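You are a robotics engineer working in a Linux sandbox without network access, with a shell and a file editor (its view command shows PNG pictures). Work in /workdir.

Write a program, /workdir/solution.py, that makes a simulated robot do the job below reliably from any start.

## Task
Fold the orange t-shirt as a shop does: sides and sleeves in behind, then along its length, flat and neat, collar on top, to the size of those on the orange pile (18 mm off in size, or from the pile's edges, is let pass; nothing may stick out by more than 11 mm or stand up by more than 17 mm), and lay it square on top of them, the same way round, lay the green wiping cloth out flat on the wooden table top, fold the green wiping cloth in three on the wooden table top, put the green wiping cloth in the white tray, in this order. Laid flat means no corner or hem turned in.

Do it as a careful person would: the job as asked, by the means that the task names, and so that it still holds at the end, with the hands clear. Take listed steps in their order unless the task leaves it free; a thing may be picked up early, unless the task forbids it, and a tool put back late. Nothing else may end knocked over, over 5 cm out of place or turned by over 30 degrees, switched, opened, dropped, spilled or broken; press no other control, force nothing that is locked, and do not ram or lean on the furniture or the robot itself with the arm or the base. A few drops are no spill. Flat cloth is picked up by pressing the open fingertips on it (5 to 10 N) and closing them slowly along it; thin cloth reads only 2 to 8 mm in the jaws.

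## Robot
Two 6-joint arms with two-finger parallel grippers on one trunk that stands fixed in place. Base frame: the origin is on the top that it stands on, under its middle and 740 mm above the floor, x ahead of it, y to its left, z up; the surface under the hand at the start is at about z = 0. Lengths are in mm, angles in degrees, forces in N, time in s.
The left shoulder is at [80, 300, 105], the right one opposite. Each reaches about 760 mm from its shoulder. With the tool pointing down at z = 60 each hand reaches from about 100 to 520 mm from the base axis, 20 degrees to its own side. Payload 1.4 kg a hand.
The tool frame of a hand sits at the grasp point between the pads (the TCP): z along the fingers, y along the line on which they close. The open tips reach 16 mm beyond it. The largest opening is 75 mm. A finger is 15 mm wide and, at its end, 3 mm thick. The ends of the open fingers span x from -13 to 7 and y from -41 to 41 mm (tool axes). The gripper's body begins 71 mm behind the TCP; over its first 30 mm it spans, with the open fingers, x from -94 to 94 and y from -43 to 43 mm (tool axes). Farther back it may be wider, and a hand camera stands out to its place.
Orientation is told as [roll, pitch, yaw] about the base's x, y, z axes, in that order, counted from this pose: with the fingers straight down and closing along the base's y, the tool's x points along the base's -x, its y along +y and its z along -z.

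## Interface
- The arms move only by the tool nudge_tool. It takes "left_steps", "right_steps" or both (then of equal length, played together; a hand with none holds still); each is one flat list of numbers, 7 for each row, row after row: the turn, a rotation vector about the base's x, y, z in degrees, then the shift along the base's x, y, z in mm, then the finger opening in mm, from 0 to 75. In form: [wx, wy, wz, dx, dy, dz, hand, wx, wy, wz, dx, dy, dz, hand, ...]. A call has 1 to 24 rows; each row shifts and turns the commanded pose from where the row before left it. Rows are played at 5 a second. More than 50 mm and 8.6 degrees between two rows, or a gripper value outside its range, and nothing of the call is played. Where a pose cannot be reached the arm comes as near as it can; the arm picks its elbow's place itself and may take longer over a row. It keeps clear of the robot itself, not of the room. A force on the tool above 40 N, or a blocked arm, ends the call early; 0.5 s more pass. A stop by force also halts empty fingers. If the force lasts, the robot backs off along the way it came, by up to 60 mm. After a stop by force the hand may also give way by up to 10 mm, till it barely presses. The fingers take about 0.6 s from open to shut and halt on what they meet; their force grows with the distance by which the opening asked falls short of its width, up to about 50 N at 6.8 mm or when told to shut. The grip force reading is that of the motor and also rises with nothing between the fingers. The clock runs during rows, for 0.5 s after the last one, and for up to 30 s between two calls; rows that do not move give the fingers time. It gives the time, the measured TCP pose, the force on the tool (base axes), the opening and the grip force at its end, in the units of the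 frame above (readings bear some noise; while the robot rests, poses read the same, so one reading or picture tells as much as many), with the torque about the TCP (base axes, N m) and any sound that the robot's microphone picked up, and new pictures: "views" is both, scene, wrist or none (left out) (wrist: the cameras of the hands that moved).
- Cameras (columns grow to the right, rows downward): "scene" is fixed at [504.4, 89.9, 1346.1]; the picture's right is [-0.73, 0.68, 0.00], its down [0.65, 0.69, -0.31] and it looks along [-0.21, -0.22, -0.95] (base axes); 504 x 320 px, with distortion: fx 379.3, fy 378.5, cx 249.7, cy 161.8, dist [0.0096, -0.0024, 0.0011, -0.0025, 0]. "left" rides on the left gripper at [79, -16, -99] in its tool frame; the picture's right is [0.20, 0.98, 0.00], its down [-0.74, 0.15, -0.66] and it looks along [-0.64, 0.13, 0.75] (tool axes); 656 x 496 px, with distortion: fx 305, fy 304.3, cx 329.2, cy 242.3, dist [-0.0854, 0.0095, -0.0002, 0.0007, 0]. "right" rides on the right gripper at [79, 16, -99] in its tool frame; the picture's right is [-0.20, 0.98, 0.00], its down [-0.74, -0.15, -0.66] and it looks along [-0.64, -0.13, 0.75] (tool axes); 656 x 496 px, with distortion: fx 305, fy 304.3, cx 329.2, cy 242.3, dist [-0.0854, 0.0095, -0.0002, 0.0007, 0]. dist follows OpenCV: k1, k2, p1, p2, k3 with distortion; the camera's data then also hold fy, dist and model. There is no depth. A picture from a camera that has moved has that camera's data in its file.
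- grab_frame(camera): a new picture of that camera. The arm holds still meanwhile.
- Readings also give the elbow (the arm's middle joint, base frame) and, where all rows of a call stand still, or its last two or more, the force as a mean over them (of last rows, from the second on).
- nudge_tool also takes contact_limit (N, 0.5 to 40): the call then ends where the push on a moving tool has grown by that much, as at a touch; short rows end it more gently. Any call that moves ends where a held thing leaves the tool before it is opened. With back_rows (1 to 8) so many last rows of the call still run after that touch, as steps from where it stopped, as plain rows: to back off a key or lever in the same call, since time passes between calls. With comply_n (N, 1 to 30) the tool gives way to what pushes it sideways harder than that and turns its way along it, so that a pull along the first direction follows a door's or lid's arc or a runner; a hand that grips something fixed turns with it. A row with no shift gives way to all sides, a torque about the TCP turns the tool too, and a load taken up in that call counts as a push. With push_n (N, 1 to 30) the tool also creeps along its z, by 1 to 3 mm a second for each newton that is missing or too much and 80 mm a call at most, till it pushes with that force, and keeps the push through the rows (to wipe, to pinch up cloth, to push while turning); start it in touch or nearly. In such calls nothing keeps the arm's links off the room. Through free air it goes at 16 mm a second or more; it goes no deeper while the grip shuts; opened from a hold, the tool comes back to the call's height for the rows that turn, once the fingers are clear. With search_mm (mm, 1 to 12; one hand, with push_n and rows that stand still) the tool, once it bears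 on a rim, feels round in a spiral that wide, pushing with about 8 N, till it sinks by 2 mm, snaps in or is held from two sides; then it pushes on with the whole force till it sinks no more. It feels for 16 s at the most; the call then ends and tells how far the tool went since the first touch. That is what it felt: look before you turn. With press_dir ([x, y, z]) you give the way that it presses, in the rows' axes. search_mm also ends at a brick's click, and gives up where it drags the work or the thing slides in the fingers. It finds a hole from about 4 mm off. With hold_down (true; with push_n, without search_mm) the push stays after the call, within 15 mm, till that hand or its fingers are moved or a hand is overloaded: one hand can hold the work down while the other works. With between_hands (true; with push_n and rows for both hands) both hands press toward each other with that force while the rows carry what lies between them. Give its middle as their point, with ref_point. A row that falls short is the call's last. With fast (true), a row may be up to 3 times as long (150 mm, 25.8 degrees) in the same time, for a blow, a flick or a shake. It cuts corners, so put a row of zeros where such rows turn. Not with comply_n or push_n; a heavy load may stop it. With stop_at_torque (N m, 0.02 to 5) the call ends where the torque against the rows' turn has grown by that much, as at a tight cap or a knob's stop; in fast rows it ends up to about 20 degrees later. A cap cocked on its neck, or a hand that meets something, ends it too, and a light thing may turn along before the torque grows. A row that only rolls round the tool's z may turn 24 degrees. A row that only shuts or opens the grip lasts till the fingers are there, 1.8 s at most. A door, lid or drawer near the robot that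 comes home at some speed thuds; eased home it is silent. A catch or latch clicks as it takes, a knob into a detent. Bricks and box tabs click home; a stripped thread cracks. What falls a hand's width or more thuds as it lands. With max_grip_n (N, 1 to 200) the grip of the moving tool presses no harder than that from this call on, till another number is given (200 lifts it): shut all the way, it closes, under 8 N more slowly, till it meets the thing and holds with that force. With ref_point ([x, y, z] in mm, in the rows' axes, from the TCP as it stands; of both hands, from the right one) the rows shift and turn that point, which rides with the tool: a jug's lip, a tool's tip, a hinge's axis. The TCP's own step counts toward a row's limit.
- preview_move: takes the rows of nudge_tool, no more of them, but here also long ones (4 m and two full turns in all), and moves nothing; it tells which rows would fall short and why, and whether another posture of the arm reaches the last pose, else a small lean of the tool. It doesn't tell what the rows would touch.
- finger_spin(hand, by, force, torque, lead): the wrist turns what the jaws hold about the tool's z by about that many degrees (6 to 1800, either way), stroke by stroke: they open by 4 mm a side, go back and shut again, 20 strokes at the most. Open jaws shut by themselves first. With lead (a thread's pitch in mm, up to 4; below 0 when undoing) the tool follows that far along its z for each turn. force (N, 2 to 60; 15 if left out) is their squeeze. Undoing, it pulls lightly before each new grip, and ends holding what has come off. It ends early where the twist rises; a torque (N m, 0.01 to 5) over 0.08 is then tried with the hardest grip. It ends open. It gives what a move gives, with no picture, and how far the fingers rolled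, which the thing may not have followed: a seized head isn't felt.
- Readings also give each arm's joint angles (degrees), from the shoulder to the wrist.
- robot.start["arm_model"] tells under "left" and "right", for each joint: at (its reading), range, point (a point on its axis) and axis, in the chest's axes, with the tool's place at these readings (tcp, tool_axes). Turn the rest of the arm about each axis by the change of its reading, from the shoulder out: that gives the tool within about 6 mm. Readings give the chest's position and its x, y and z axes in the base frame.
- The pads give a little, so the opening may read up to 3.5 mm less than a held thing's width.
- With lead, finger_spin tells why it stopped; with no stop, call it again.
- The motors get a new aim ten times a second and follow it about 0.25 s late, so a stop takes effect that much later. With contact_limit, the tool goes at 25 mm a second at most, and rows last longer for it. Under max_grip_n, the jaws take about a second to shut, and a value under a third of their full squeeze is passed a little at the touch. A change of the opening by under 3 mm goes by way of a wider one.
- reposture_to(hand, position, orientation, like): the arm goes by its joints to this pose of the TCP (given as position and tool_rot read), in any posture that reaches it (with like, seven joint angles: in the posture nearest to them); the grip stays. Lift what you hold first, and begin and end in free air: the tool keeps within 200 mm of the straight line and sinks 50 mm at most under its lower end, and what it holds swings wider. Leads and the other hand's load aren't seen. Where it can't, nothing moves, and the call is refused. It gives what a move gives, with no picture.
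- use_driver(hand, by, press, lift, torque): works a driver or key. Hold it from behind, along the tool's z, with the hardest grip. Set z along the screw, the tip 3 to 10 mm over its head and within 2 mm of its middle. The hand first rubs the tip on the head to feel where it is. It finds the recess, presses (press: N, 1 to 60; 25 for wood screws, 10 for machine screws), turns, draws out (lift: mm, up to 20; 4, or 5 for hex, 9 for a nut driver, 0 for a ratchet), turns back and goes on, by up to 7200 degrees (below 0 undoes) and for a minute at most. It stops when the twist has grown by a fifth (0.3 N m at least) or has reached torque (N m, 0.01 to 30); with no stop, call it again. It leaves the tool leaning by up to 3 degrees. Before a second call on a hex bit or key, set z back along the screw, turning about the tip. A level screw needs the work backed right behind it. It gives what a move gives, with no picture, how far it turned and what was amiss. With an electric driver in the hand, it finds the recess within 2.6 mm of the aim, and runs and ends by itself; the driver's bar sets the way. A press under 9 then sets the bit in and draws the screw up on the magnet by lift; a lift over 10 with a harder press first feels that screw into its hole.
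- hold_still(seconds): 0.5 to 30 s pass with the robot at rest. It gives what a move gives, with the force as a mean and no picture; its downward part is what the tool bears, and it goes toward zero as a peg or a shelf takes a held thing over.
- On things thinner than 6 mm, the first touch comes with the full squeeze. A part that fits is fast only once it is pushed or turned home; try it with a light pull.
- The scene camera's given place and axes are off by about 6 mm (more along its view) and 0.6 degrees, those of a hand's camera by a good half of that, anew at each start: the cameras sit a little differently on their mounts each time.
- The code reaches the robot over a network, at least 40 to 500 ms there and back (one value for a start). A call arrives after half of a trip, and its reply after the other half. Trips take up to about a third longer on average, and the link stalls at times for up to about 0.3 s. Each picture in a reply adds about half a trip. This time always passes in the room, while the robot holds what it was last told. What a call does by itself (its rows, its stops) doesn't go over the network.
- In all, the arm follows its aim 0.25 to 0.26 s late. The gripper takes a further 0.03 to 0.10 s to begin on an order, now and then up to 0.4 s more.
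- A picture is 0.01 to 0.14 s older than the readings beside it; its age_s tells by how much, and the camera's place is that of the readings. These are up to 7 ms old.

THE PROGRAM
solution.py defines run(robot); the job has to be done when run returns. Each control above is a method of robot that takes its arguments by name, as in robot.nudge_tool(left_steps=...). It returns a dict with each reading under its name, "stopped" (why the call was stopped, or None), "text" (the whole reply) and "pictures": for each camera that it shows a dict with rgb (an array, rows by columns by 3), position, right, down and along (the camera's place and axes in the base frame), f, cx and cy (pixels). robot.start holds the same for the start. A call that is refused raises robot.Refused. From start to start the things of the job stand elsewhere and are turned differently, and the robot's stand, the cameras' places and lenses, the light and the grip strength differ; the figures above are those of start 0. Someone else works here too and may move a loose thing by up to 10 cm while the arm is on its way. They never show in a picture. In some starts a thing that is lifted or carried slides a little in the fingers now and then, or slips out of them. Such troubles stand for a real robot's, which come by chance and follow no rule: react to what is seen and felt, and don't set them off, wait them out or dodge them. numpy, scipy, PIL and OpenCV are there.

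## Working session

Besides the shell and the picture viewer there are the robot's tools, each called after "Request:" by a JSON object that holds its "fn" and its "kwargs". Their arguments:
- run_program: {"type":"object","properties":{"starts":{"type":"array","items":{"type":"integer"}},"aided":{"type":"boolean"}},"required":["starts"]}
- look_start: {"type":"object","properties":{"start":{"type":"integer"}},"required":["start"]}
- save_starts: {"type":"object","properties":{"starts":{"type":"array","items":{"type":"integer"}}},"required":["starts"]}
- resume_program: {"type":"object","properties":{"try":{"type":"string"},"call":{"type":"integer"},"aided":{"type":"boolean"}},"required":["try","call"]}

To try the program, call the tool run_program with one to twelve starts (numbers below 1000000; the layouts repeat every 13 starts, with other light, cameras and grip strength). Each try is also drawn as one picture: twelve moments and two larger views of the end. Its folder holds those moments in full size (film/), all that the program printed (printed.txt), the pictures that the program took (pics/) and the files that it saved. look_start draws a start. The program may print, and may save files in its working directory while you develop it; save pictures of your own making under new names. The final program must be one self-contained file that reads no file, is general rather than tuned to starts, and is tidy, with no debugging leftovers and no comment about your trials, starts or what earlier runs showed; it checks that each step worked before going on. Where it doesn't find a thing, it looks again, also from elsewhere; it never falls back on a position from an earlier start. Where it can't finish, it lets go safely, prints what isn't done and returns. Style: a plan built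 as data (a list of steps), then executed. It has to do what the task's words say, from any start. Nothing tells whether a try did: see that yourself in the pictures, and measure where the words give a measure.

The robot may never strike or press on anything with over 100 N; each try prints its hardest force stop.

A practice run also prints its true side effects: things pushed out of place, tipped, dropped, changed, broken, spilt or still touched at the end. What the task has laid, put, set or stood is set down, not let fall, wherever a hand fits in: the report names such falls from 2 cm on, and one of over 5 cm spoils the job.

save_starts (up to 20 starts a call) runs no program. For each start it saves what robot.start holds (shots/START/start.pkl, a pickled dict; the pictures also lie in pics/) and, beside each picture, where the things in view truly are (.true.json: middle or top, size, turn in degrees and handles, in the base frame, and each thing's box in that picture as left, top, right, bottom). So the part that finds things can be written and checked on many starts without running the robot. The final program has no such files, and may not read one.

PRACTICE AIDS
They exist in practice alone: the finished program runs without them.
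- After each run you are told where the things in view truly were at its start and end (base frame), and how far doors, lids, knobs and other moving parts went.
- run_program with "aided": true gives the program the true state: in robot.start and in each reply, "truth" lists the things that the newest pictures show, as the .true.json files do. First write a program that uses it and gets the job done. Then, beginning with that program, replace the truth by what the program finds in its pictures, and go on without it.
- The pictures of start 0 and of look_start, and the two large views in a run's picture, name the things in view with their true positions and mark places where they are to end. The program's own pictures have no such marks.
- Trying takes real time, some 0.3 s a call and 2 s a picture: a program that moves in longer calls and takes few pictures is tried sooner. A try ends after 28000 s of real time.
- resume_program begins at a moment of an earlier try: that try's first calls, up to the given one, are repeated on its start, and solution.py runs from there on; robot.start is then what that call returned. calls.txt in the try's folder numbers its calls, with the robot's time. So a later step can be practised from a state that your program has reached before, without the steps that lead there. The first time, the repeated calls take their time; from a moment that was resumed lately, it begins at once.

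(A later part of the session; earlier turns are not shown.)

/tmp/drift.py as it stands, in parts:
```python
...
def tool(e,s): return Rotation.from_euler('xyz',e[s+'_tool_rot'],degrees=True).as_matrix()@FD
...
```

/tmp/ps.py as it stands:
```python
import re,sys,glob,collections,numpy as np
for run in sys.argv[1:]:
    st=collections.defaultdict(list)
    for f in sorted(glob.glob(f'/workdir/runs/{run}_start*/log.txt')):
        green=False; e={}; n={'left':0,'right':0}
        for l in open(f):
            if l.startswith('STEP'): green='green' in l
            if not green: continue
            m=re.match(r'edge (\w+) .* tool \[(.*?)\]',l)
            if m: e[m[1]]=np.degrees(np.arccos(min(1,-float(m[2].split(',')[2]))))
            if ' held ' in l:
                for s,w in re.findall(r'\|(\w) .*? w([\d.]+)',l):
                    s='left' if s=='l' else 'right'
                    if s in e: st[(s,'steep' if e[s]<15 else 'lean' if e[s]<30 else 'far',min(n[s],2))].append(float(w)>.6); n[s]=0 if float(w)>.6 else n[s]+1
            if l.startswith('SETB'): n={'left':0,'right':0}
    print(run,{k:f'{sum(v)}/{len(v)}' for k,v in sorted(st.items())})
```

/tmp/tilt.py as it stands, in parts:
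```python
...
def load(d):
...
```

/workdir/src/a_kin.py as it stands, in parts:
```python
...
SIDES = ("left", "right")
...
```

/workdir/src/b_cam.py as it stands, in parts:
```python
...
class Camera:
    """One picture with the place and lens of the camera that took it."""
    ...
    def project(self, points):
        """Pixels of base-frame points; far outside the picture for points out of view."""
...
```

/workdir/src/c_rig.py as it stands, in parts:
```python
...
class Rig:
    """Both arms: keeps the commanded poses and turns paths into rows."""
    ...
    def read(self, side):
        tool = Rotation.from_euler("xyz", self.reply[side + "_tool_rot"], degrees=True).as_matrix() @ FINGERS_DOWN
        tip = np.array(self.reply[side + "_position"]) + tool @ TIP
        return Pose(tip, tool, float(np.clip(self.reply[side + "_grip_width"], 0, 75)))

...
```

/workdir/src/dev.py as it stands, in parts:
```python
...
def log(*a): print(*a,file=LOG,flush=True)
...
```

```bash
cd /workdir; sed -i 's/m=re.match(r.edge (\\w+) .\* tool \\\[(.\*?)\\\].,l)/m=re.match(r"edge (\\w+) (?:.* tool \\[(.*?)\\])?",l)/; s/if m: e\[m\[1\]\]=.*/if m: e[m[1]]=np.degrees(np.arccos(min(1,-float(m[2].split(",")[2])))) if m[2] else 0/' /tmp/ps.py; python3 /tmp/ps.py 017 018; for s in 3 8 9; do echo == $s; grep -E 'SETB|STEP|^lay|^thirds|TRUTH' runs/020_start$s/log.txt | grep -A1 -B0 -E 'STEP fold|STEP put|^lay|SETB' | grep -v '^--' | cut -c1-200 | sed -n '1,200p' | grep -E '^lay|STEP fold|STEP put' -A1 | grep -v '^--'| sed -E "s/'centre'.*'own_corners'//; s/\.0//g"; done; sed -n 1,40p tools/phase.py
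```

```text
017 {}
018 {}
== 3
lay 1 flips True slant -97 {'left': (-46, 148), 'right': (-91, 13)}
TRUTH 117 149.8 {: [[298, -108, 1], [343, -345, 1], [683, -302, 27], [627, -86, 12]], 'lies_open': 0.93}
lay 1 flips True slant -3 {'left': (-87, 9), 'right': (-80, 2)}
TRUTH 157 200.2 {: [[629, -88, 54], [690, -330, 20], [354, -417, 2], [313, -187, 1]], 'lies_open': 0.94}
lay 1 flips True slant 3 {'left': (-82, 4), 'right': (-75, -3)}
TRUTH 179 231.4 {: [[296, -115, 1], [345, -367, 1], [674, -300, 30], [641, -81, 42]], 'lies_open': 0.92}
lay 1 flips True slant -1 {'left': (-79, 1), 'right': (-74, -4)}
TRUTH 198 256.9 {: [[626, -86, 52], [685, -305, 20], [350, -387, 1], [322, -152, 1]], 'lies_open': 0.9}
lay -1 flips False slant 0 {'left': (-80, 2), 'right': (-77, -1)}
TRUTH 254 321.8 {: [[615, -79, 9], [660, -318, 11], [305, -399, 26], [257, -163, 15]], 'lies_open': 0.98}
STEP fold the green cloth in three call 259 t 327.2
SETBACK the fingers shut on nothing
STEP fold the green cloth in three call 299 t 368.1
SETBACK the fingers shut on nothing
lay -1 flips False slant 2 {'left': (-79, 1), 'right': (-76, -2)}
SETBACK the cloth slipped from the fingers
lay 1 flips False slant -23 {'left': (-45, 23), 'right': (-54, 23)}
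TRUTH 430 523.8 {: [[518, -267, 39], [500, -127, 16], [485, -388, 1], [576, -542, 34]], 'lies_open': 0.29}
lay 1 flips True slant -7 {'left': (-22, -56), 'right': (-84, 6)}
TRUTH 451 552.1 {: [[520, -277, 11], [504, -130, 15], [558, -452, 22], [330, -424, 1]], 'lies_open': 0.43}
lay 1 flips False slant -8 {'left': (-20, 8), 'right': (-54, 8)}
TRUTH 496 613.9 {: [[414, -294, 3], [508, -130, 25], [368, -457, 1], [584, -538, 23]], 'lies_open': 0.59}
lay 1 flips True slant -29 {'left': (-12, -66), 'right': (-104, 26)}
TRUTH 512 636.4 {: [[304, -115, 4], [504, -135, 17], [573, -469, 18], [336, -497, 1]], 'lies_open': 0.84}
== 8
lay 1 flips False slant -19 {'left': (-40, 19), 'right': (-54, 19)}
SETBACK stopped in row 1 (left hand): the held thing left the tool; the commanded pose is now the measured one
lay 1 flips False slant -24 {'left': (-45, 24), 'right': (-54, 24)}
TRUTH 113 182.6 {: [[609, -497, 13], [386, -391, 9], [514, -106, 1], [409, -188, 6]], 'lies_open': 0.57}
lay 1 flips False slant 2 {'left': (-21, -2), 'right': (-11, -2)}
TRUTH 128 206.9 {: [[616, -507, 11], [397, -400, 9], [515, -118, 1], [403, -197, 6]], 'lies_open': 0.57}
lay 1 flips True slant -2 {'left': (-89, 11), 'right': (-49, -29)}
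TRUTH 201 314.3 {: [[607, -477, 7], [364, -502, 13], [295, -135, 1], [547, -103, 6]], 'lies_open': 1}
lay 1 flips True slant -101 {'left': (-43, 145), 'right': (-81, 3)}
TRUTH 215 338.8 {: [[323, -137, 5], [386, -383, 1], [674, -298, 29], [623, -77, 3]], 'lies_open': 0.87}
lay 1 flips True slant 7 {'left': (-81, 3), 'right': (-70, -8)}
TRUTH 231 365.6 {: [[663, -79, 8], [716, -319, -7], [359, -411, 17], [297, -182, 1]], 'lies_open': 1}
lay 1 flips True slant 10 {'left': (-78, 0), 'right': (-70, -8)}
TRUTH 246 392 {: [[299, -109, 1], [348, -346, 1], [714, -310, -10], [674, -71, 10]], 'lies_open': 1}
lay 1 flips True slant 6 {'left': (-82, 4), 'right': (-81, 3)}
TRUTH 278 436.4 {: [[417, -552, 4], [598, -490, 7], [288, -651, 4], [336, -461, 4]], 'lies_open': 0.54}
lay 1 flips False slant -13 {'left': (-21, 13), 'right': (-54, 13)}
TRUTH 326 512.8 {: [[343, -263, 2], [513, -106, 21], [425, -446, 1], [600, -529, 1]], 'lies_open': 0.59}
lay 1 flips True slant -53 {'left': (-58, -20), 'right': (-105, 27)}
SETBACK stopped in row 14 (left hand): the held thing left the tool; the commanded pose is now the measured one
== 9
lay 1 flips False slant -6 {'left': (-29, 6), 'right': (-54, 6)}
TRUTH 51 74 {: [[502, -107, 33], [459, -162, 1], [593, -468, 1], [494, -268, 2]], 'lies_open': 0.41}
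lay 1 flips False slant 2 {'left': (-23, -2), 'right': (-30, -2)}
TRUTH 65 95.9 {: [[511, -81, 14], [455, -163, 1], [613, -480, 21], [488, -287, 3]], 'lies_open': 0.42}
lay 1 flips False slant -15 {'left': (-20, 15), 'right': (-54, 15)}
TRUTH 130 191.9 {: [[501, -106, 30], [371, -262, 9], [593, -535, 4], [526, -318, 1]], 'lies_open': 0.41}
lay 1 flips True slant -51 {'left': (-5, 107), 'right': (-69, -9)}
TRUTH 145 218 {: [[656, -98, 12], [657, -321, 13], [336, -356, 5], [366, -105, 1]], 'lies_open': 0.76}
lay -1 flips False slant -21 {'left': (-90, 12), 'right': (-89, 11)}
TRUTH 202 291.8 {: [[514, 115, 42], [362, -60, 1], [292, 223, 5], [245, 287, 200]], 'lies_open': 0.63}
lay 1 flips False slant -16 {'left': (-28, 16), 'right': (-54, 16)}
TRUTH 262 381.3 {: [[607, -491, 4], [607, -305, 17], [446, -93, 1], [439, -178, 3]], 'lies_open': 0.4}
lay 1 flips False slant -26 {'left': (-38, 26), 'right': (-54, 26)}
TRUTH 333 482.6 {: [[628, -510, 1], [411, -443, 1], [483, -101, 38], [388, -261, 9]], 'lies_open': 0.61}
lay 1 flips True slant -48 {'left': (-12, 114), 'right': (-46, -32)}
TRUTH 349 510.6 {: [[347, -364, 4], [337, -130, 1], [645, -68, 8], [665, -302, 23]], 'lies_open': 0.89}
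lay 1 flips True slant -11 {'left': (-86, 8), 'right': (-83, 5)}
SETBACK the cloth slipped from the fingers
lay 1 flips False slant -26 {'left': (-45, 26), 'right': (-54, 26)}
import sys,glob,re,os
from PIL import Image, ImageDraw
# phase.py RUN shirt|green W COLS box starts...
run,ph,w,cols=sys.argv[1],sys.argv[2],int(sys.argv[3]),int(sys.argv[4]); x0,x1,y0,y1=map(float,sys.argv[5].split(','))
box=[int(v/1.5) for v in (450-y1,760-x1,450-y0,760-x0)]; h=int(w*(box[3]-box[1])/(box[2]-box[0])); cells=[]
skip=int(os.environ.get('SKIP',0)); mx=int(os.environ.get('MAX',99))
for s in sys.argv[6:]:
    d=f'/workdir/runs/{run}_start{s}'; t=open(d+'/log.txt').read()
    m=re.search(r'STEP lay the green cloth out flat call (\d+)',t); g=int(m.group(1)) if m else 9999
    m=re.search(r'STEP '+os.environ.get('FROM','')+r'.*? call (\d+)',t); f0=int(m.group(1)) if m else 0
    fs=[f for f in sorted(glob.glob(d+'/top_*.png')) if (int(f.split('top_')[1][:3])>=g)==(ph=='green') and int(f.split('top_')[1][:3])>=f0][skip:skip+mx]
    cells+=fs+[None]*(-len(fs)%cols)
W=Image.new('RGB',(w*cols,h*(len(cells)//cols)))
for k,f in enumerate(cells):
    if f:
        im=Image.open(f).crop(box).resize((w,h),Image.LANCZOS)
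        ImageDraw.Draw(im).text((3,3),f.split('/')[-2][9:]+' '+f.split('/')[-1][4:-4],fill=(0,0,255)); W.paste(im,(w*(k%cols),h*(k//cols)))
W.save('/workdir/v/a.png'); print(W.size)
```

```bash
cd /workdir; SKIP=2 MAX=36 python3 tools/phase.py 020 green 210 9 120,760,-560,20 3
```

```text
(1890, 924)
```

View /workdir/v/a.png

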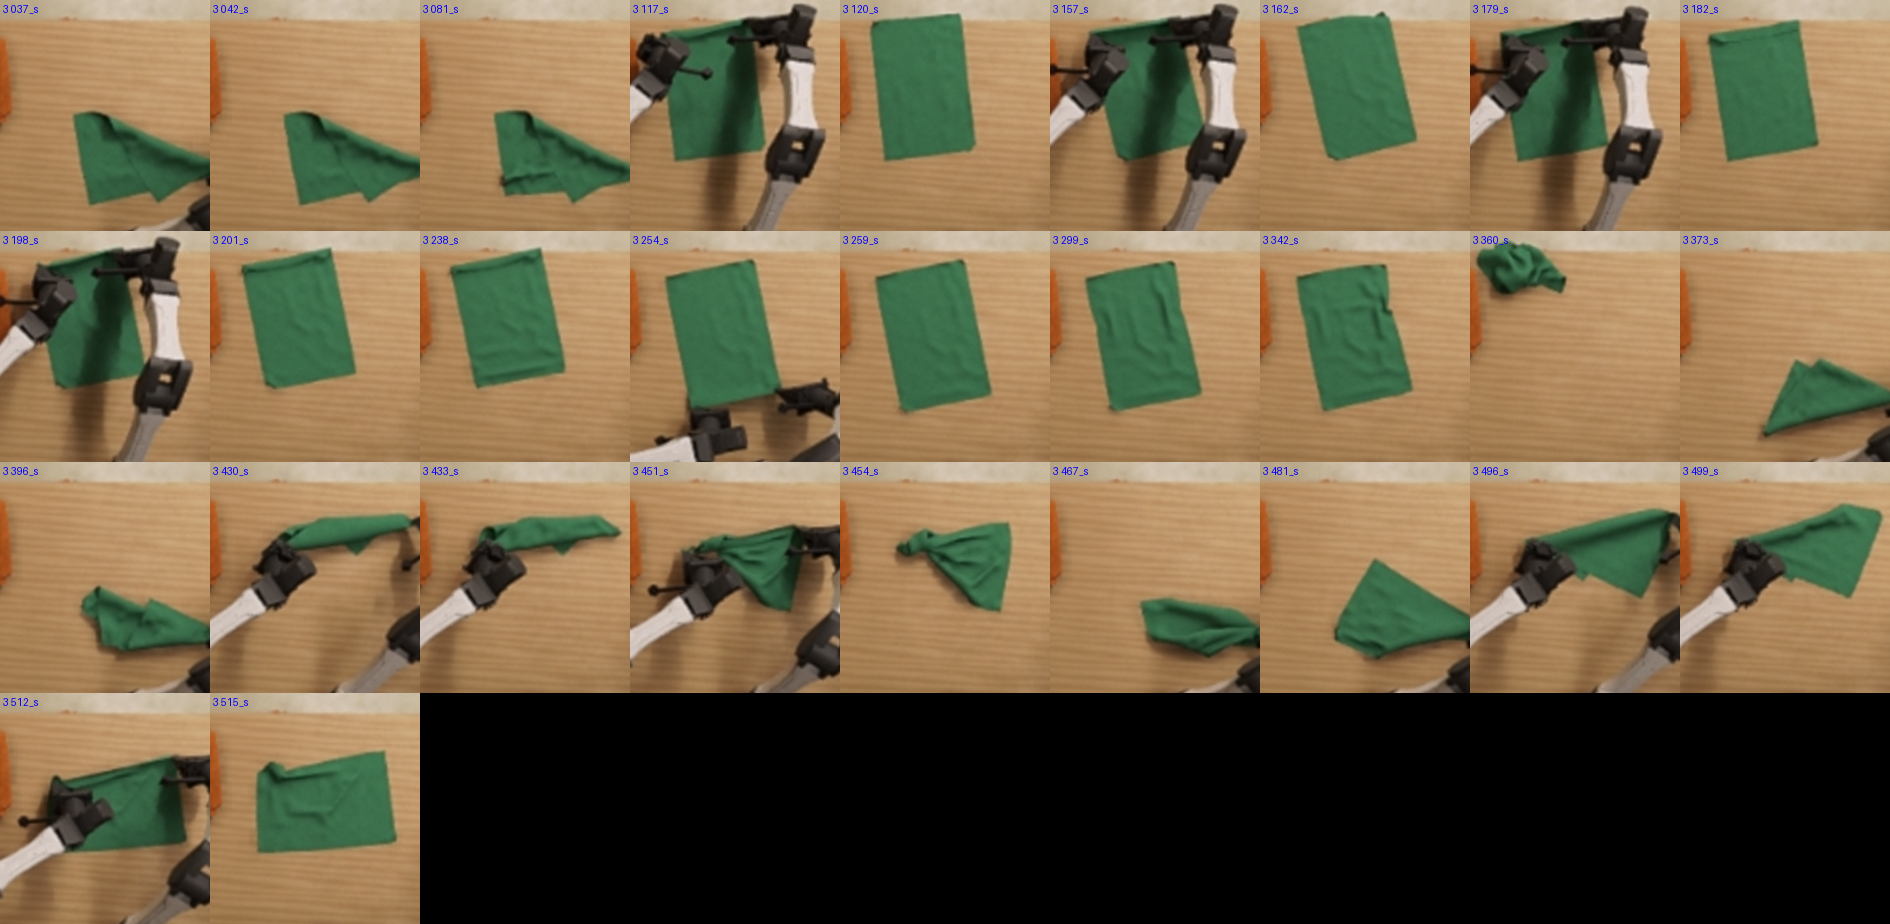

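```bash
cd /workdir; ls runs/020_start3 | grep -E '^w_(12|16|2[0-9][0-9])' | tr '\n' ' '; python3 - <<'E'
from PIL import Image, ImageDraw
import glob
fs=sorted(glob.glob('/workdir/runs/020_start3/w_*.png'))
sel=[f for f in fs if int(f.split('w_')[1][:3]) in (126,127,168,169,207,208,244,245,247,248,255,256,266,267,269,270)]
W=Image.new('RGB',(4*480,4*290))
for k,f in enumerate(sel[:16]):
    im=Image.open(f).crop((0,0,656,396)).rotate(180).resize((480,290),Image.LANCZOS).point(lambda v:int(255*(v/255)**0.7)); ImageDraw.Draw(im).text((3,3),f.split('/')[-1],fill=(0,0,255)); W.paste(im,(480*(k%4),290*(k//4)))
W.save('/workdir/v/a.png')
E
sed -n '/STEP fold the green/,/SETBACK/p' runs/020_start3/log.txt | head -14 | cut -c1-250; grep -E '^TRUTH (120|162|182|201|259|299)' runs/020_start3/log.txt
```

```text
w_126_press.png w_127_press.png w_129_shut.png w_168_press.png w_169_press.png w_207_press.png w_208_press.png w_210_shut.png w_211_shut.png w_218_press.png w_220_shut.png w_227_press.png w_229_shut.png w_244_press.png w_245_press.png w_247_shut.png w_248_shut.png w_255_glaid.png w_256_glaid.png w_265_press.png w_266_press.png w_268_shut.png w_269_shut.png w_277_press.png w_278_press.png w_280_shut.png w_281_shut.png w_288_press.png w_290_shut.png STEP fold the green cloth in three call 259 t 327.2
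260 above    t=330.1 |l [504.9 -97.4  55.7] err[-3.3  8.3 -0.5] rot[ 0.5  0.7 -0.3] F[-2.5  2.  -2. ] w29.5 |r [ 552.  -341.5   41.6] err[-4.3 -0.6 -7.3] rot[-0.5  0.6 -0.4] F[-2.5  1.5 -1.8] w29.6 
reg left [504.9 -97.4  55.7] pred [0. 0.] 18 [18.5  1.7 -2.8 -0.4  1.2  0.9] 0.96
edge left [ 507.3 -101.3] [ 507.2 -101.1] head 12 tool [0.43, -0.31, -0.85] normal 102 fit 0.96
reg right [ 552.  -341.5   41.6] pred [13.2  1.2] 11 [19.3 13.6 -4.1  1.7  2.6  1.3] 0.98
edge right [ 557.  -343.8] [ 556.9 -343.5] head 12 tool [0.2, 0.04, -0.98] normal -78 fit 0.98
264 press    t=332.9 |l [ 488.4 -105.6   12.7] err[ 17.4 -15.2  37.5] rot[-5.  -4.5 -0.1] F[-0.5 -0.4  5.9] w29.4 |r [ 536.  -354.     3.2] err[ 7.1 -2.  15.9] rot[-0.6 -2.3 -0.2] F[ 1.1 -0.4  5.1] w29.7 
267 shut     t=335.1 |l [ 487.9 -103.8   10.8] err[0. 0. 0.] rot[0. 0. 0.] F[ 0.5 -0.1  0.7] w12.5 |r [ 534.5 -345.8    4.8] err[0. 0. 0.] rot[0. 0. 0.] F[-0.3  0.3  0.7] w9.4 stopped in row 3 (left hand): the force on the tool passed its limit at 40
270 held     t=337.3 |l [ 491.9 -119.2   19.3] err[-0.4  1.3  3.2] rot[-0.2 -0.  -0.1] F[-3.5  2.3 -0.2] w0.0 |r [ 534.7 -338.7   14.9] err[0.7 0.7 1.1] rot[-0.7 -0.3  0.1] F[-3.3  0.5 -0.6] w0.2 
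MISS ['left', 'right']
271 free     t=339.2 |l [ 484.1 -107.4   56. ] err[ -5.4  -0.7 -15.1] rot[ 0.9  1.  -0. ] F[-3.2  1.8 -2.1] w21.8 |r [ 535.  -351.5   64.6] err[-1.8  1.6 -4.2] rot[-0.3  0.4  0. ] F[-2.9  1.3 -1.2] w21.4 
272 above    t=340.1 |l [ 489.  -112.1   65.7] err[-1.6 -1.9  8.9] rot[-0.6 -0.8  0. ] F[ 0.2  0.2 -0.3] w33.6 |r [ 536.2 -353.1   52.3] err[-1.  -2.3  2.1] rot[ 0.3 -0.6 -0.3] F[-4.2  0.3 -0.9] w33.5 
reg left [ 489.  -112.1   65.7] pred [17.7  2.5] 6 [19.4  2.2 -6.6  0.5  1.2 -0.1] 0.93
edge left [ 507.2 -101.1] [ 507.2 -100.9] head 12 tool [0.38, -0.33, -0.86] normal 102 fit 0.93
TRUTH 120 154.8 {'centre': [505.0, -211.0, 1.0], 'top_z': 19.0, 'own_corners': [[299.0, -107.0, 1.0], [342.0, -345.0, 1.0], [710.0, -311.0, -3.0], [677.0, -72.0, 19.0]], 'lies_open': 1.0}
TRUTH 162 206.7 {'centre': [511.0, -251.0, 1.0], 'top_z': 9.0, 'own_corners': [[670.0, -82.0, 1.0], [715.0, -325.0, -8.0], [354.0, -417.0, 2.0], [315.0, -186.0, 1.0]], 'lies_open': 1.0}
TRUTH 182 236.2 {'centre': [505.0, -211.0, 1.0], 'top_z': 14.0, 'own_corners': [[297.0, -115.0, 1.0], [345.0, -366.0, 1.0], [660.0, -311.0, 5.0], [636.0, -79.0, 3.0]], 'lies_open': 0.93}
TRUTH 201 261.7 {'centre': [511.0, -225.0, 2.0], 'top_z': 17.0, 'own_corners': [[622.0, -77.0, 10.0], [674.0, -312.0, 6.0], [351.0, -387.0, 1.0], [323.0, -152.0, 1.0]], 'lies_open': 0.92}
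TRUTH 259 327.2 {'centre': [454.0, -240.0, 1.0], 'top_z': 13.0, 'own_corners': [[615.0, -79.0, 9.0], [660.0, -318.0, 11.0], [293.0, -403.0, 1.0], [247.0, -163.0, 1.0]], 'lies_open': 1.0}
TRUTH 299 368.1 {'centre': [454.0, -240.0, 2.0], 'top_z': 12.0, 'own_corners': [[611.0, -79.0, 9.0], [656.0, -319.0, 11.0], [294.0, -403.0, 1.0], [248.0, -158.0, 1.0]], 'lies_open': 0.98}
```

View /workdir/v/a.png

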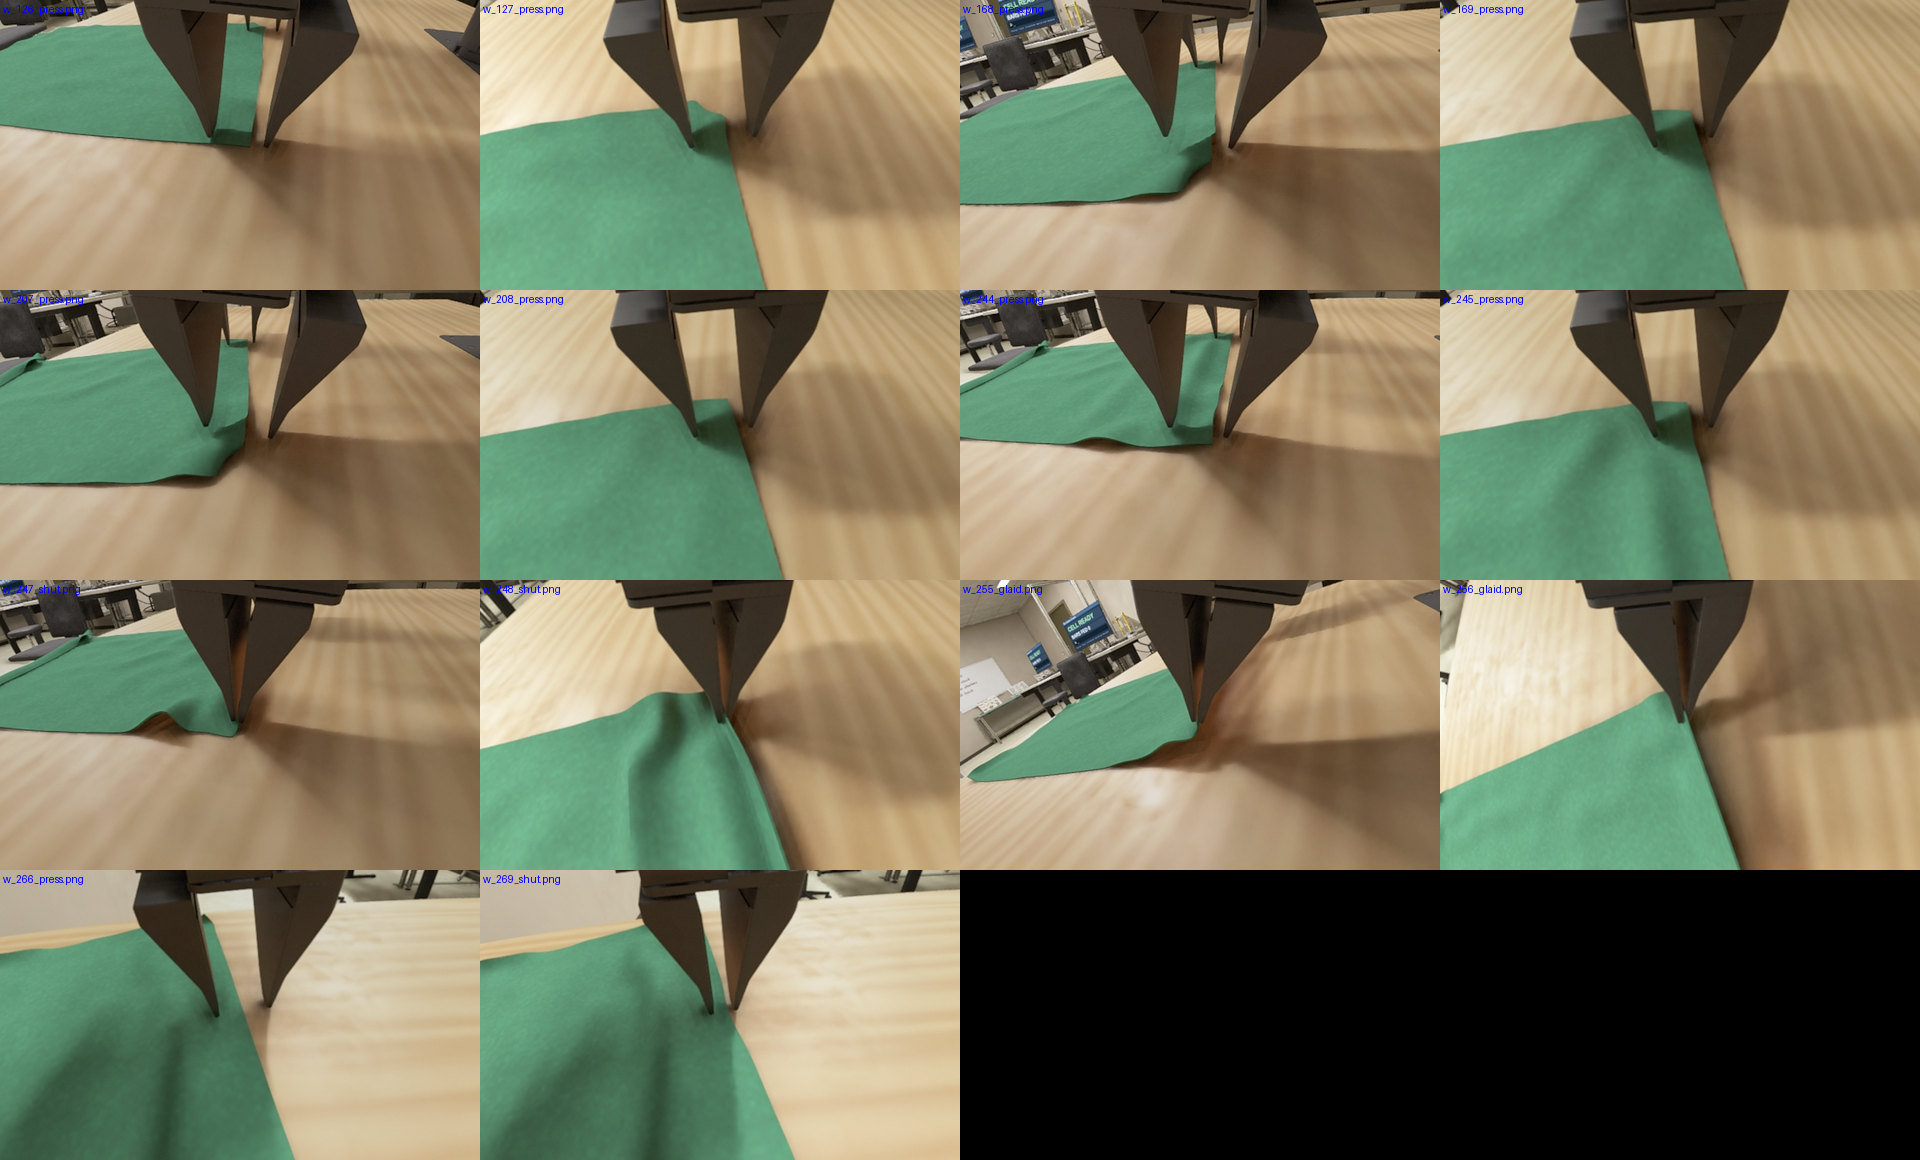

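```bash
cd /workdir; grep -h -B1 'passed its limit' runs/020_start*/log.txt | grep -E 'passed' | sed -E 's/ rot\[[^]]*\] F\[[^]]*\]//g; s/ +/ /g' | cut -c1-200 | head -20; python3 - <<'E'
import pickle,numpy as np,cv2
from PIL import Image
for f in 'a_kin b_cam c_rig d_see'.split(): exec(open(f'/workdir/src/{f}.py').read())
W=Image.new('RGB',(1600,800))
for k,n in enumerate((0,3,6,9,14,21,27,33)):
    class R: start=pickle.load(open(f'/workdir/shots/{n}/start.pkl','rb'))
    rig=Rig(R)
    for j,side in enumerate(SIDES):
        c=Camera(R.start['pictures'][side]); h=rig.read(side); im=c.rgb.copy()
        im=cv2.resize(im,None,fx=2,fy=2,interpolation=cv2.INTER_CUBIC)
        for sg in (1,-1):
            for x in (7,-13):
                p=c.project(h.tcp+h.tool@[x,sg*(37.5+1.5),16]); cv2.circle(im,(int(p[0]*2),int(p[1]*2)),3,(255,0,0) if x>0 else (0,0,255),-1)
        W.paste(Image.fromarray(im[260:660,260:1060]).resize((400,200)),(400*((2*k+j)%4),200*((2*k+j)//4)))
W.save('/workdir/v/a.png')
E
sed -n 1,30p src/a_kin.py; grep -n -A22 'def pushing' src/a_kin.py
```

```text
 65 press t=96.2 |l [552. -83.3 25.7] err[0. 0. 0.] w34.2 |r [ 574. -260.8 15.8] err[0. 0. 0.] w34.0 stopped in row 3 (left hand): the force on the tool passed its limit at 40 N (the readings are from
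363 press t=479.5 |l [ 239.9 -204. 16.9] err[0. 0. 0.] w40.7 stopped in row 2 (left hand): the force on the tool passed its limit at 40 N (the readings are from after the stop); the commanded pose is 
151 press t=207.0 |l [ 268.8 -171.6 17.6] err[0. 0. 0.] w36.4 stopped in row 2 (left hand): the force on the tool passed its limit at 40 N (the readings are from after the stop); the commanded pose is
206 press t=267.5 |l [ 313.6 -180.7 14.2] err[0. 0. 0.] w36.9 |r [ 356.1 -369.7 3.1] err[0. 0. 0.] w31.7 stopped in row 2 (left hand): the force on the tool passed its limit at 40 N (the readings are 
267 shut t=335.1 |l [ 487.9 -103.8 10.8] err[0. 0. 0.] w12.5 |r [ 534.5 -345.8 4.8] err[0. 0. 0.] w9.4 stopped in row 3 (left hand): the force on the tool passed its limit at 40 N (the readings are fr
307 shut t=376.4 |l [ 480.6 -111. 8.9] err[0. 0. 0.] w5.7 |r [ 536.3 -334.5 3.4] err[0. 0. 0.] w4.2 stopped in row 4 (left hand): the force on the tool passed its limit at 40 N (the readings are from 
144 press t=222.7 |r [ 603.3 -488.7 11.9] err[0. 0. 0.] w41.3 stopped in row 2 (right hand): the force on the tool passed its limit at 40 N (the readings are from after the stop); the commanded pose i
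160 press t=248.0 |r [ 586. -520.7 15.5] err[0. 0. 0.] w41.9 stopped in row 2 (right hand): the force on the tool passed its limit at 40 N (the readings are from after the stop); the commanded pose is
 38 press t=60.2 |l [ 203.1 -180.5 12.7] err[0. 0. 0.] w30.1 |r [ 282.1 -362.4 5.5] err[0. 0. 0.] w30.1 stopped in row 2 (left hand): the force on the tool passed its limit at 40 N (the readings are f
129 press t=170.3 |l [ 258. -228.1 9.5] err[0. 0. 0.] w36.0 stopped in row 2 (left hand): the force on the tool passed its limit at 40 N (the readings are from after the stop); the commanded pose is n
101 press t=163.5 |l [ 366.1 -236.3 22. ] err[0. 0. 0.] w44.5 stopped in row 3 (left hand): the force on the tool passed its limit at 40 N (the readings are from after the stop); the commanded pose is
315 shut t=496.1 |l [ 286.1 -220.1 13.9] err[0. 0. 0.] w2.7 stopped in row 8 (left hand): the force on the tool passed its limit at 40 N (the readings are from after the stop); the commanded pose is n
 81 shut t=119.6 |l [ 314.4 -214.7 18.9] err[0. 0. 0.] w10.1 stopped in row 5 (left hand): the force on the tool passed its limit at 40 N (the readings are from after the stop); the commanded pose is 
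208 shut t=302.1 |l [517.6 57. 53.4] err[0. 0. 0.] w0.0 |r [367.3 -40.3 2.1] err[0. 0. 0.] w0.0 stopped in row 6 (left hand): the force on the tool passed its limit at 40 N (the readings are from afte
import math
from functools import partial
from typing import Callable, NamedTuple

import cv2
import numpy as np
from scipy import ndimage, optimize, spatial
from scipy.spatial.transform import Rotation

SIDES = ("left", "right")
UP = np.array([0.0, 0.0, 1.0])


# ---------------------------------------------------------------- geometry

def unit(v):
    v = np.asarray(v, float)
    return v / max(np.linalg.norm(v), 1e-9)


def heading_of(v):
    return math.degrees(math.atan2(v[1], v[0]))


def along(heading):
    return np.array([math.cos(math.radians(heading)), math.sin(math.radians(heading))])


def wrap(angle, period=360.0):
    return (angle + period / 2) % period - period / 2
127:    def pushing(self, tip, tool, force):
128-        """The pose to command so that the soft joints, held at the given pose, push with `force`."""
129-        q, _ = self.solve(tip, tool)
130-        torque = self.jacobian(q)[:3].T @ force
131-        return self.frames(q + np.degrees(torque / self.STIFFNESS))[2:]
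132-
133-    def easy_lean(self, tip, heading, roll=0.0, least=0.0, most=90.0, margin=8.0):
134-        """The smallest lean from `least` on at which the pose is reached with a margin, else the best one."""
135-        leans = np.arange(least, most + 0.1, 2.0)
136-        margins = np.array([self.solve(tip, tool_axes(heading, lean, roll))[1] for lean in leans])
137-        return leans[np.argmax(np.minimum(margins, margin))]
138-
139-    def eased(self, tip, tool, margin=6.0):
140-        """The tool's axes, tilted away from the shoulder no more than the arm needs to get there."""
141-        hand, ray, best, most = unit(tool @ self.hand), unit(tip - self.base), tool, -math.inf
142-        for tilt in np.arange(0, math.degrees(math.acos(min(hand @ ray, 1))) + 1, 1.5):
143-            tilted = turn(np.cross(hand, ray), tilt) @ tool
144-            if tilt and (tip - tilted @ self.hand - self.base)[:2] @ unit(ray[:2]) < 60:
145-                break
146-            room = self.solve(tip, tilted)[1]
147-            if room >= margin:
148-                return tilted
149-            if room > most:
```

View /workdir/v/a.png

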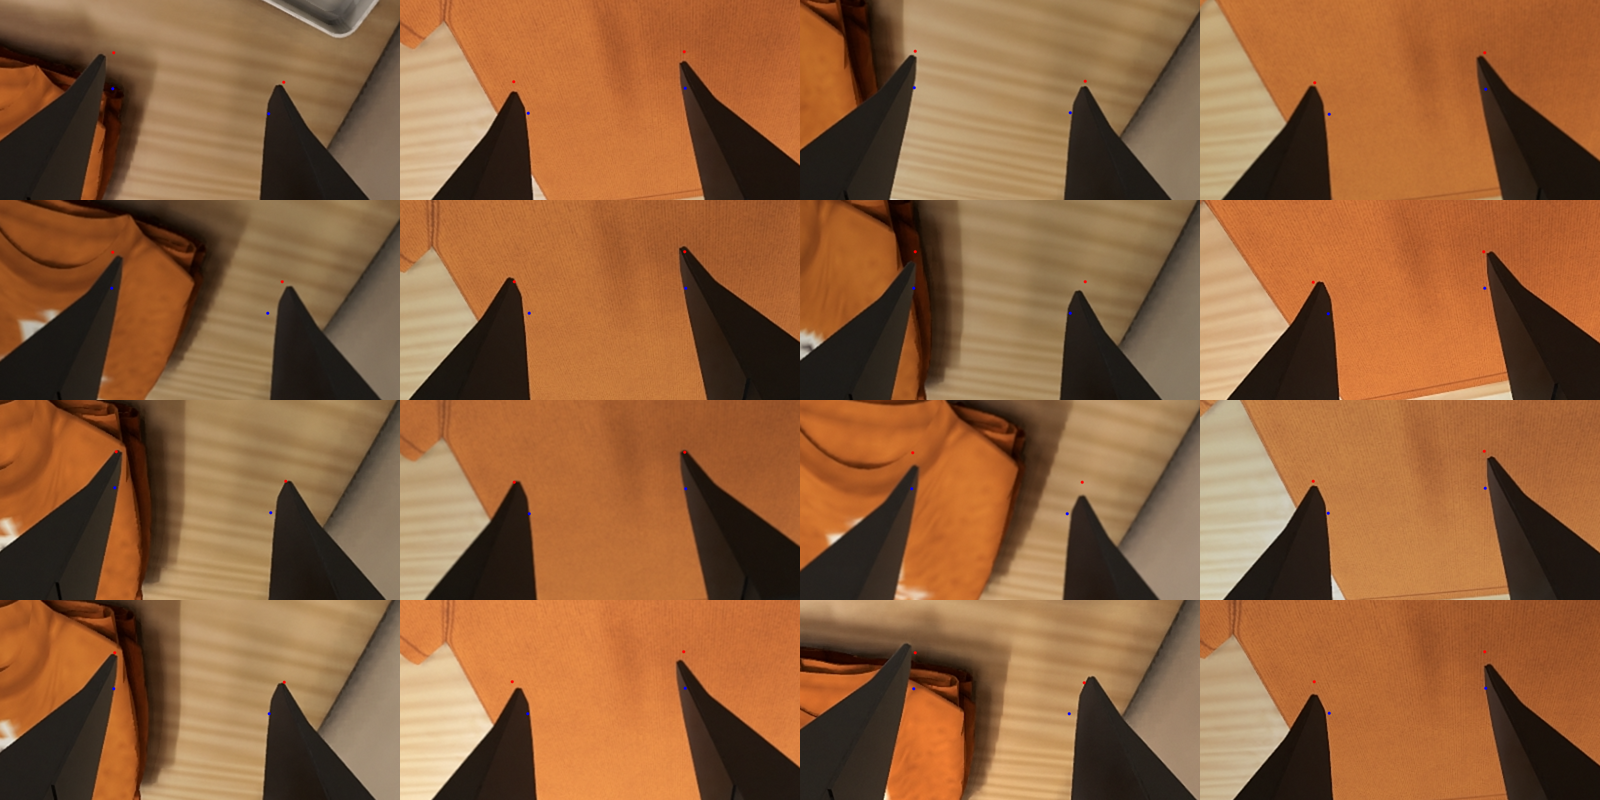

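```bash
cd /workdir; cat /tmp/pk.py | head -20; grep -n 'TIP =' src/a_kin.py; cat > /tmp/cal.py <<'E'
import pickle,numpy as np,cv2
from PIL import Image
for f in 'a_kin b_cam c_rig d_see'.split(): exec(open(f'/workdir/src/{f}.py').read())
np.set_printoptions(precision=1,suppress=True,linewidth=200)
def fit(c,h,W,full=False):
    shape=[(x,y,z) for z,xs,ys in W for x in xs for y in ys]
    kernel=np.zeros(c.rgb.shape[:2],np.float32)
    for sign in (1,-1):
        px=c.project(h.tcp+np.array([(x,sign*(h.opening/2+y),z) for x,y,z in shape])@h.tool.T)
        body=cv2.fillConvexPoly(np.zeros(kernel.shape,np.uint8),cv2.convexHull(np.round(px*8).astype(np.int32)),1,shift=3).astype(np.float32)
        near=cv2.circle(np.zeros(kernel.shape,np.float32),tuple(map(int,px[0])),26,1,-1)
        kernel+=(cv2.GaussianBlur(body,(0,0),3)-body)*near
    gray=np.log(c.rgb.max(axis=2)+20.).astype(np.float32); R=16
    v=cv2.matchTemplate(gray[100:400,130:530],(kernel-0)[100+R:400-R,130+R:530-R],cv2.TM_CCOEFF)
    r,k=np.unravel_index(v.argmax(),v.shape)
    return np.array([k-R,r-R],float),v.max()
D=[]
for n in range(40):
    class R: start=pickle.load(open(f'/workdir/shots/{n}/start.pkl','rb'))
    rig=Rig(R)
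    for s in SIDES: D.append((Camera(R.start['pictures'][s]),rig.read(s)))
if __name__=='__main__':
    for W in (((16,(5,-9),(0,3)),(-14,(9,-20),(0,12))),((16,(5,-9),(0,3)),(-14,(9,-20),(0,9))),((16,(5,-9),(0,3)),(-14,(9,-20),(0,15))),((16,(5,-6),(0,3)),(-14,(9,-26),(0,12))),((16,(5,-2),(0,3)),(-14,(9,-20),(0,12))),((16,(5,-9),(0,3)),(-14,(3,-20),(0,12))),((16,(5,-9),(0,3)),(-14,(15,-20),(0,12)))):
        r=[fit(c,h,W) for c,h in D]; d=np.array([a for a,b in r]); print(W,np.mean([b for a,b in r]).round(1),d[::2].mean(0),d[1::2].mean(0),d.std(0),np.abs(d).max(0))
E
python3 /tmp/cal.py
```

```text
import pickle,sys,glob,re
from PIL import Image
def pics(run,s):
    d=f'/workdir/runs/{run}_start{s}'; L=pickle.load(open(d+'/log.pkl','rb'))
    fs=sorted(glob.glob(d+'/pics/*.png')); g=[e for e in L if e['name']=='grab_frame']
    return d,L,{e['n']:(e,fs[3+k]) for k,e in enumerate(g) if 3+k<len(fs)}
if __name__=='__main__':
    out=[]
    for s in (0,4,7,11):
        d,L,P=pics('019',s); t=open(d+'/log.txt').read()
        n=int(re.search(r'(\d+) survey',t).group(1))
        out+=[P[n+1][1],P[n+2][1]]
    print(out)
    W=Image.new('RGB',(480*4,363*2))
    for k,f in enumerate(out): W.paste(Image.open(f).rotate(180).resize((480,363)),(480*(k%4),363*(k//4)))
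    W.save('/workdir/v/a.png')
56:TIP = np.array([-3.0, 0.0, 16.0])
((16, (5, -9), (0, 3)), (-14, (9, -20), (0, 12))) 57.8 [0.3 2.7] [-1.6  3.7] [4.6 5.4] [11. 16.]
((16, (5, -9), (0, 3)), (-14, (9, -20), (0, 9))) 63.6 [0.5 2.2] [-1.6  3.8] [4.8 5.8] [11. 16.]
((16, (5, -9), (0, 3)), (-14, (9, -20), (0, 15))) 54.1 [0.2 2.7] [-1.4  3.5] [4.5 5.4] [11. 16.]
((16, (5, -6), (0, 3)), (-14, (9, -26), (0, 12))) 60.2 [0.3 2.6] [-1.4  3. ] [4.5 5.3] [11. 16.]
((16, (5, -2), (0, 3)), (-14, (9, -20), (0, 12))) 60.3 [-0.6  2.6] [-0.4  3.3] [4.4 5.5] [11. 16.]
((16, (5, -9), (0, 3)), (-14, (3, -20), (0, 12))) 70.9 [0.9 1.4] [-2.1  3. ] [4.7 5.4] [11. 16.]
((16, (5, -9), (0, 3)), (-14, (15, -20), (0, 12))) 49.3 [0.2 2.6] [-1.3  2.1] [4.6 4.7] [12. 15.]
```

```bash
cd /workdir; cat > /tmp/cal2.py <<'E'
exec(open('/tmp/cal.py').read().split("if __name__")[0])
def sc(p,DD):
    W=((16,(p[0],p[1]),(0,p[2])),(-14,(p[3],p[4]),(0,p[5])))
    r=[fit(c,h,W) for c,h in DD]; d=np.array([a for a,b in r]); return np.mean([b for a,b in r]),d
p=np.array([3,-6,3,0,-22,9.]); best=sc(p,D[:12])[0]
for it in range(2):
    for k in range(1,6):
        for st in (3,-3,1.5,-1.5):
            q=p.copy(); q[k]+=st; v=sc(q,D[:12])[0]
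            if v>best: best,p=v,q
    print(p,best)
v,d=sc(p,D); print(d[::2].mean(0),d[1::2].mean(0),d.std(0),np.abs(d).max(0))
W=Image.new('RGB',(1600,900))
for k,i in enumerate(np.argsort(-np.linalg.norm(d,axis=1))[:12]):
    c,h=D[i]; im=c.rgb.copy()
    for sign in (1,-1):
        px=c.project(h.tcp+np.array([(x,sign*(h.opening/2+y),z) for z,xs,ys in ((16,(p[0],p[1]),(0,p[2])),(-14,(p[3],p[4]),(0,p[5]))) for x in xs for y in ys])@h.tool.T)+d[i]
        cv2.polylines(im,[cv2.convexHull(px.round().astype(np.int32))],True,(0,255,0))
    W.paste(Image.fromarray(im[140:300,200:470]).resize((533,225)),(533*(k%3),225*(k//3)))
W.save('/workdir/v/a.png')
E
python3 /tmp/cal2.py
```

```text
[  3.   -7.5   4.5   0.  -17.5  10.5] 71.663536
[  3.   -6.    4.5   0.  -16.   10.5] 72.239815
[ 1.4 -1.4] [-2.6  0.1] [4.9 5.5] [12. 15.]
```

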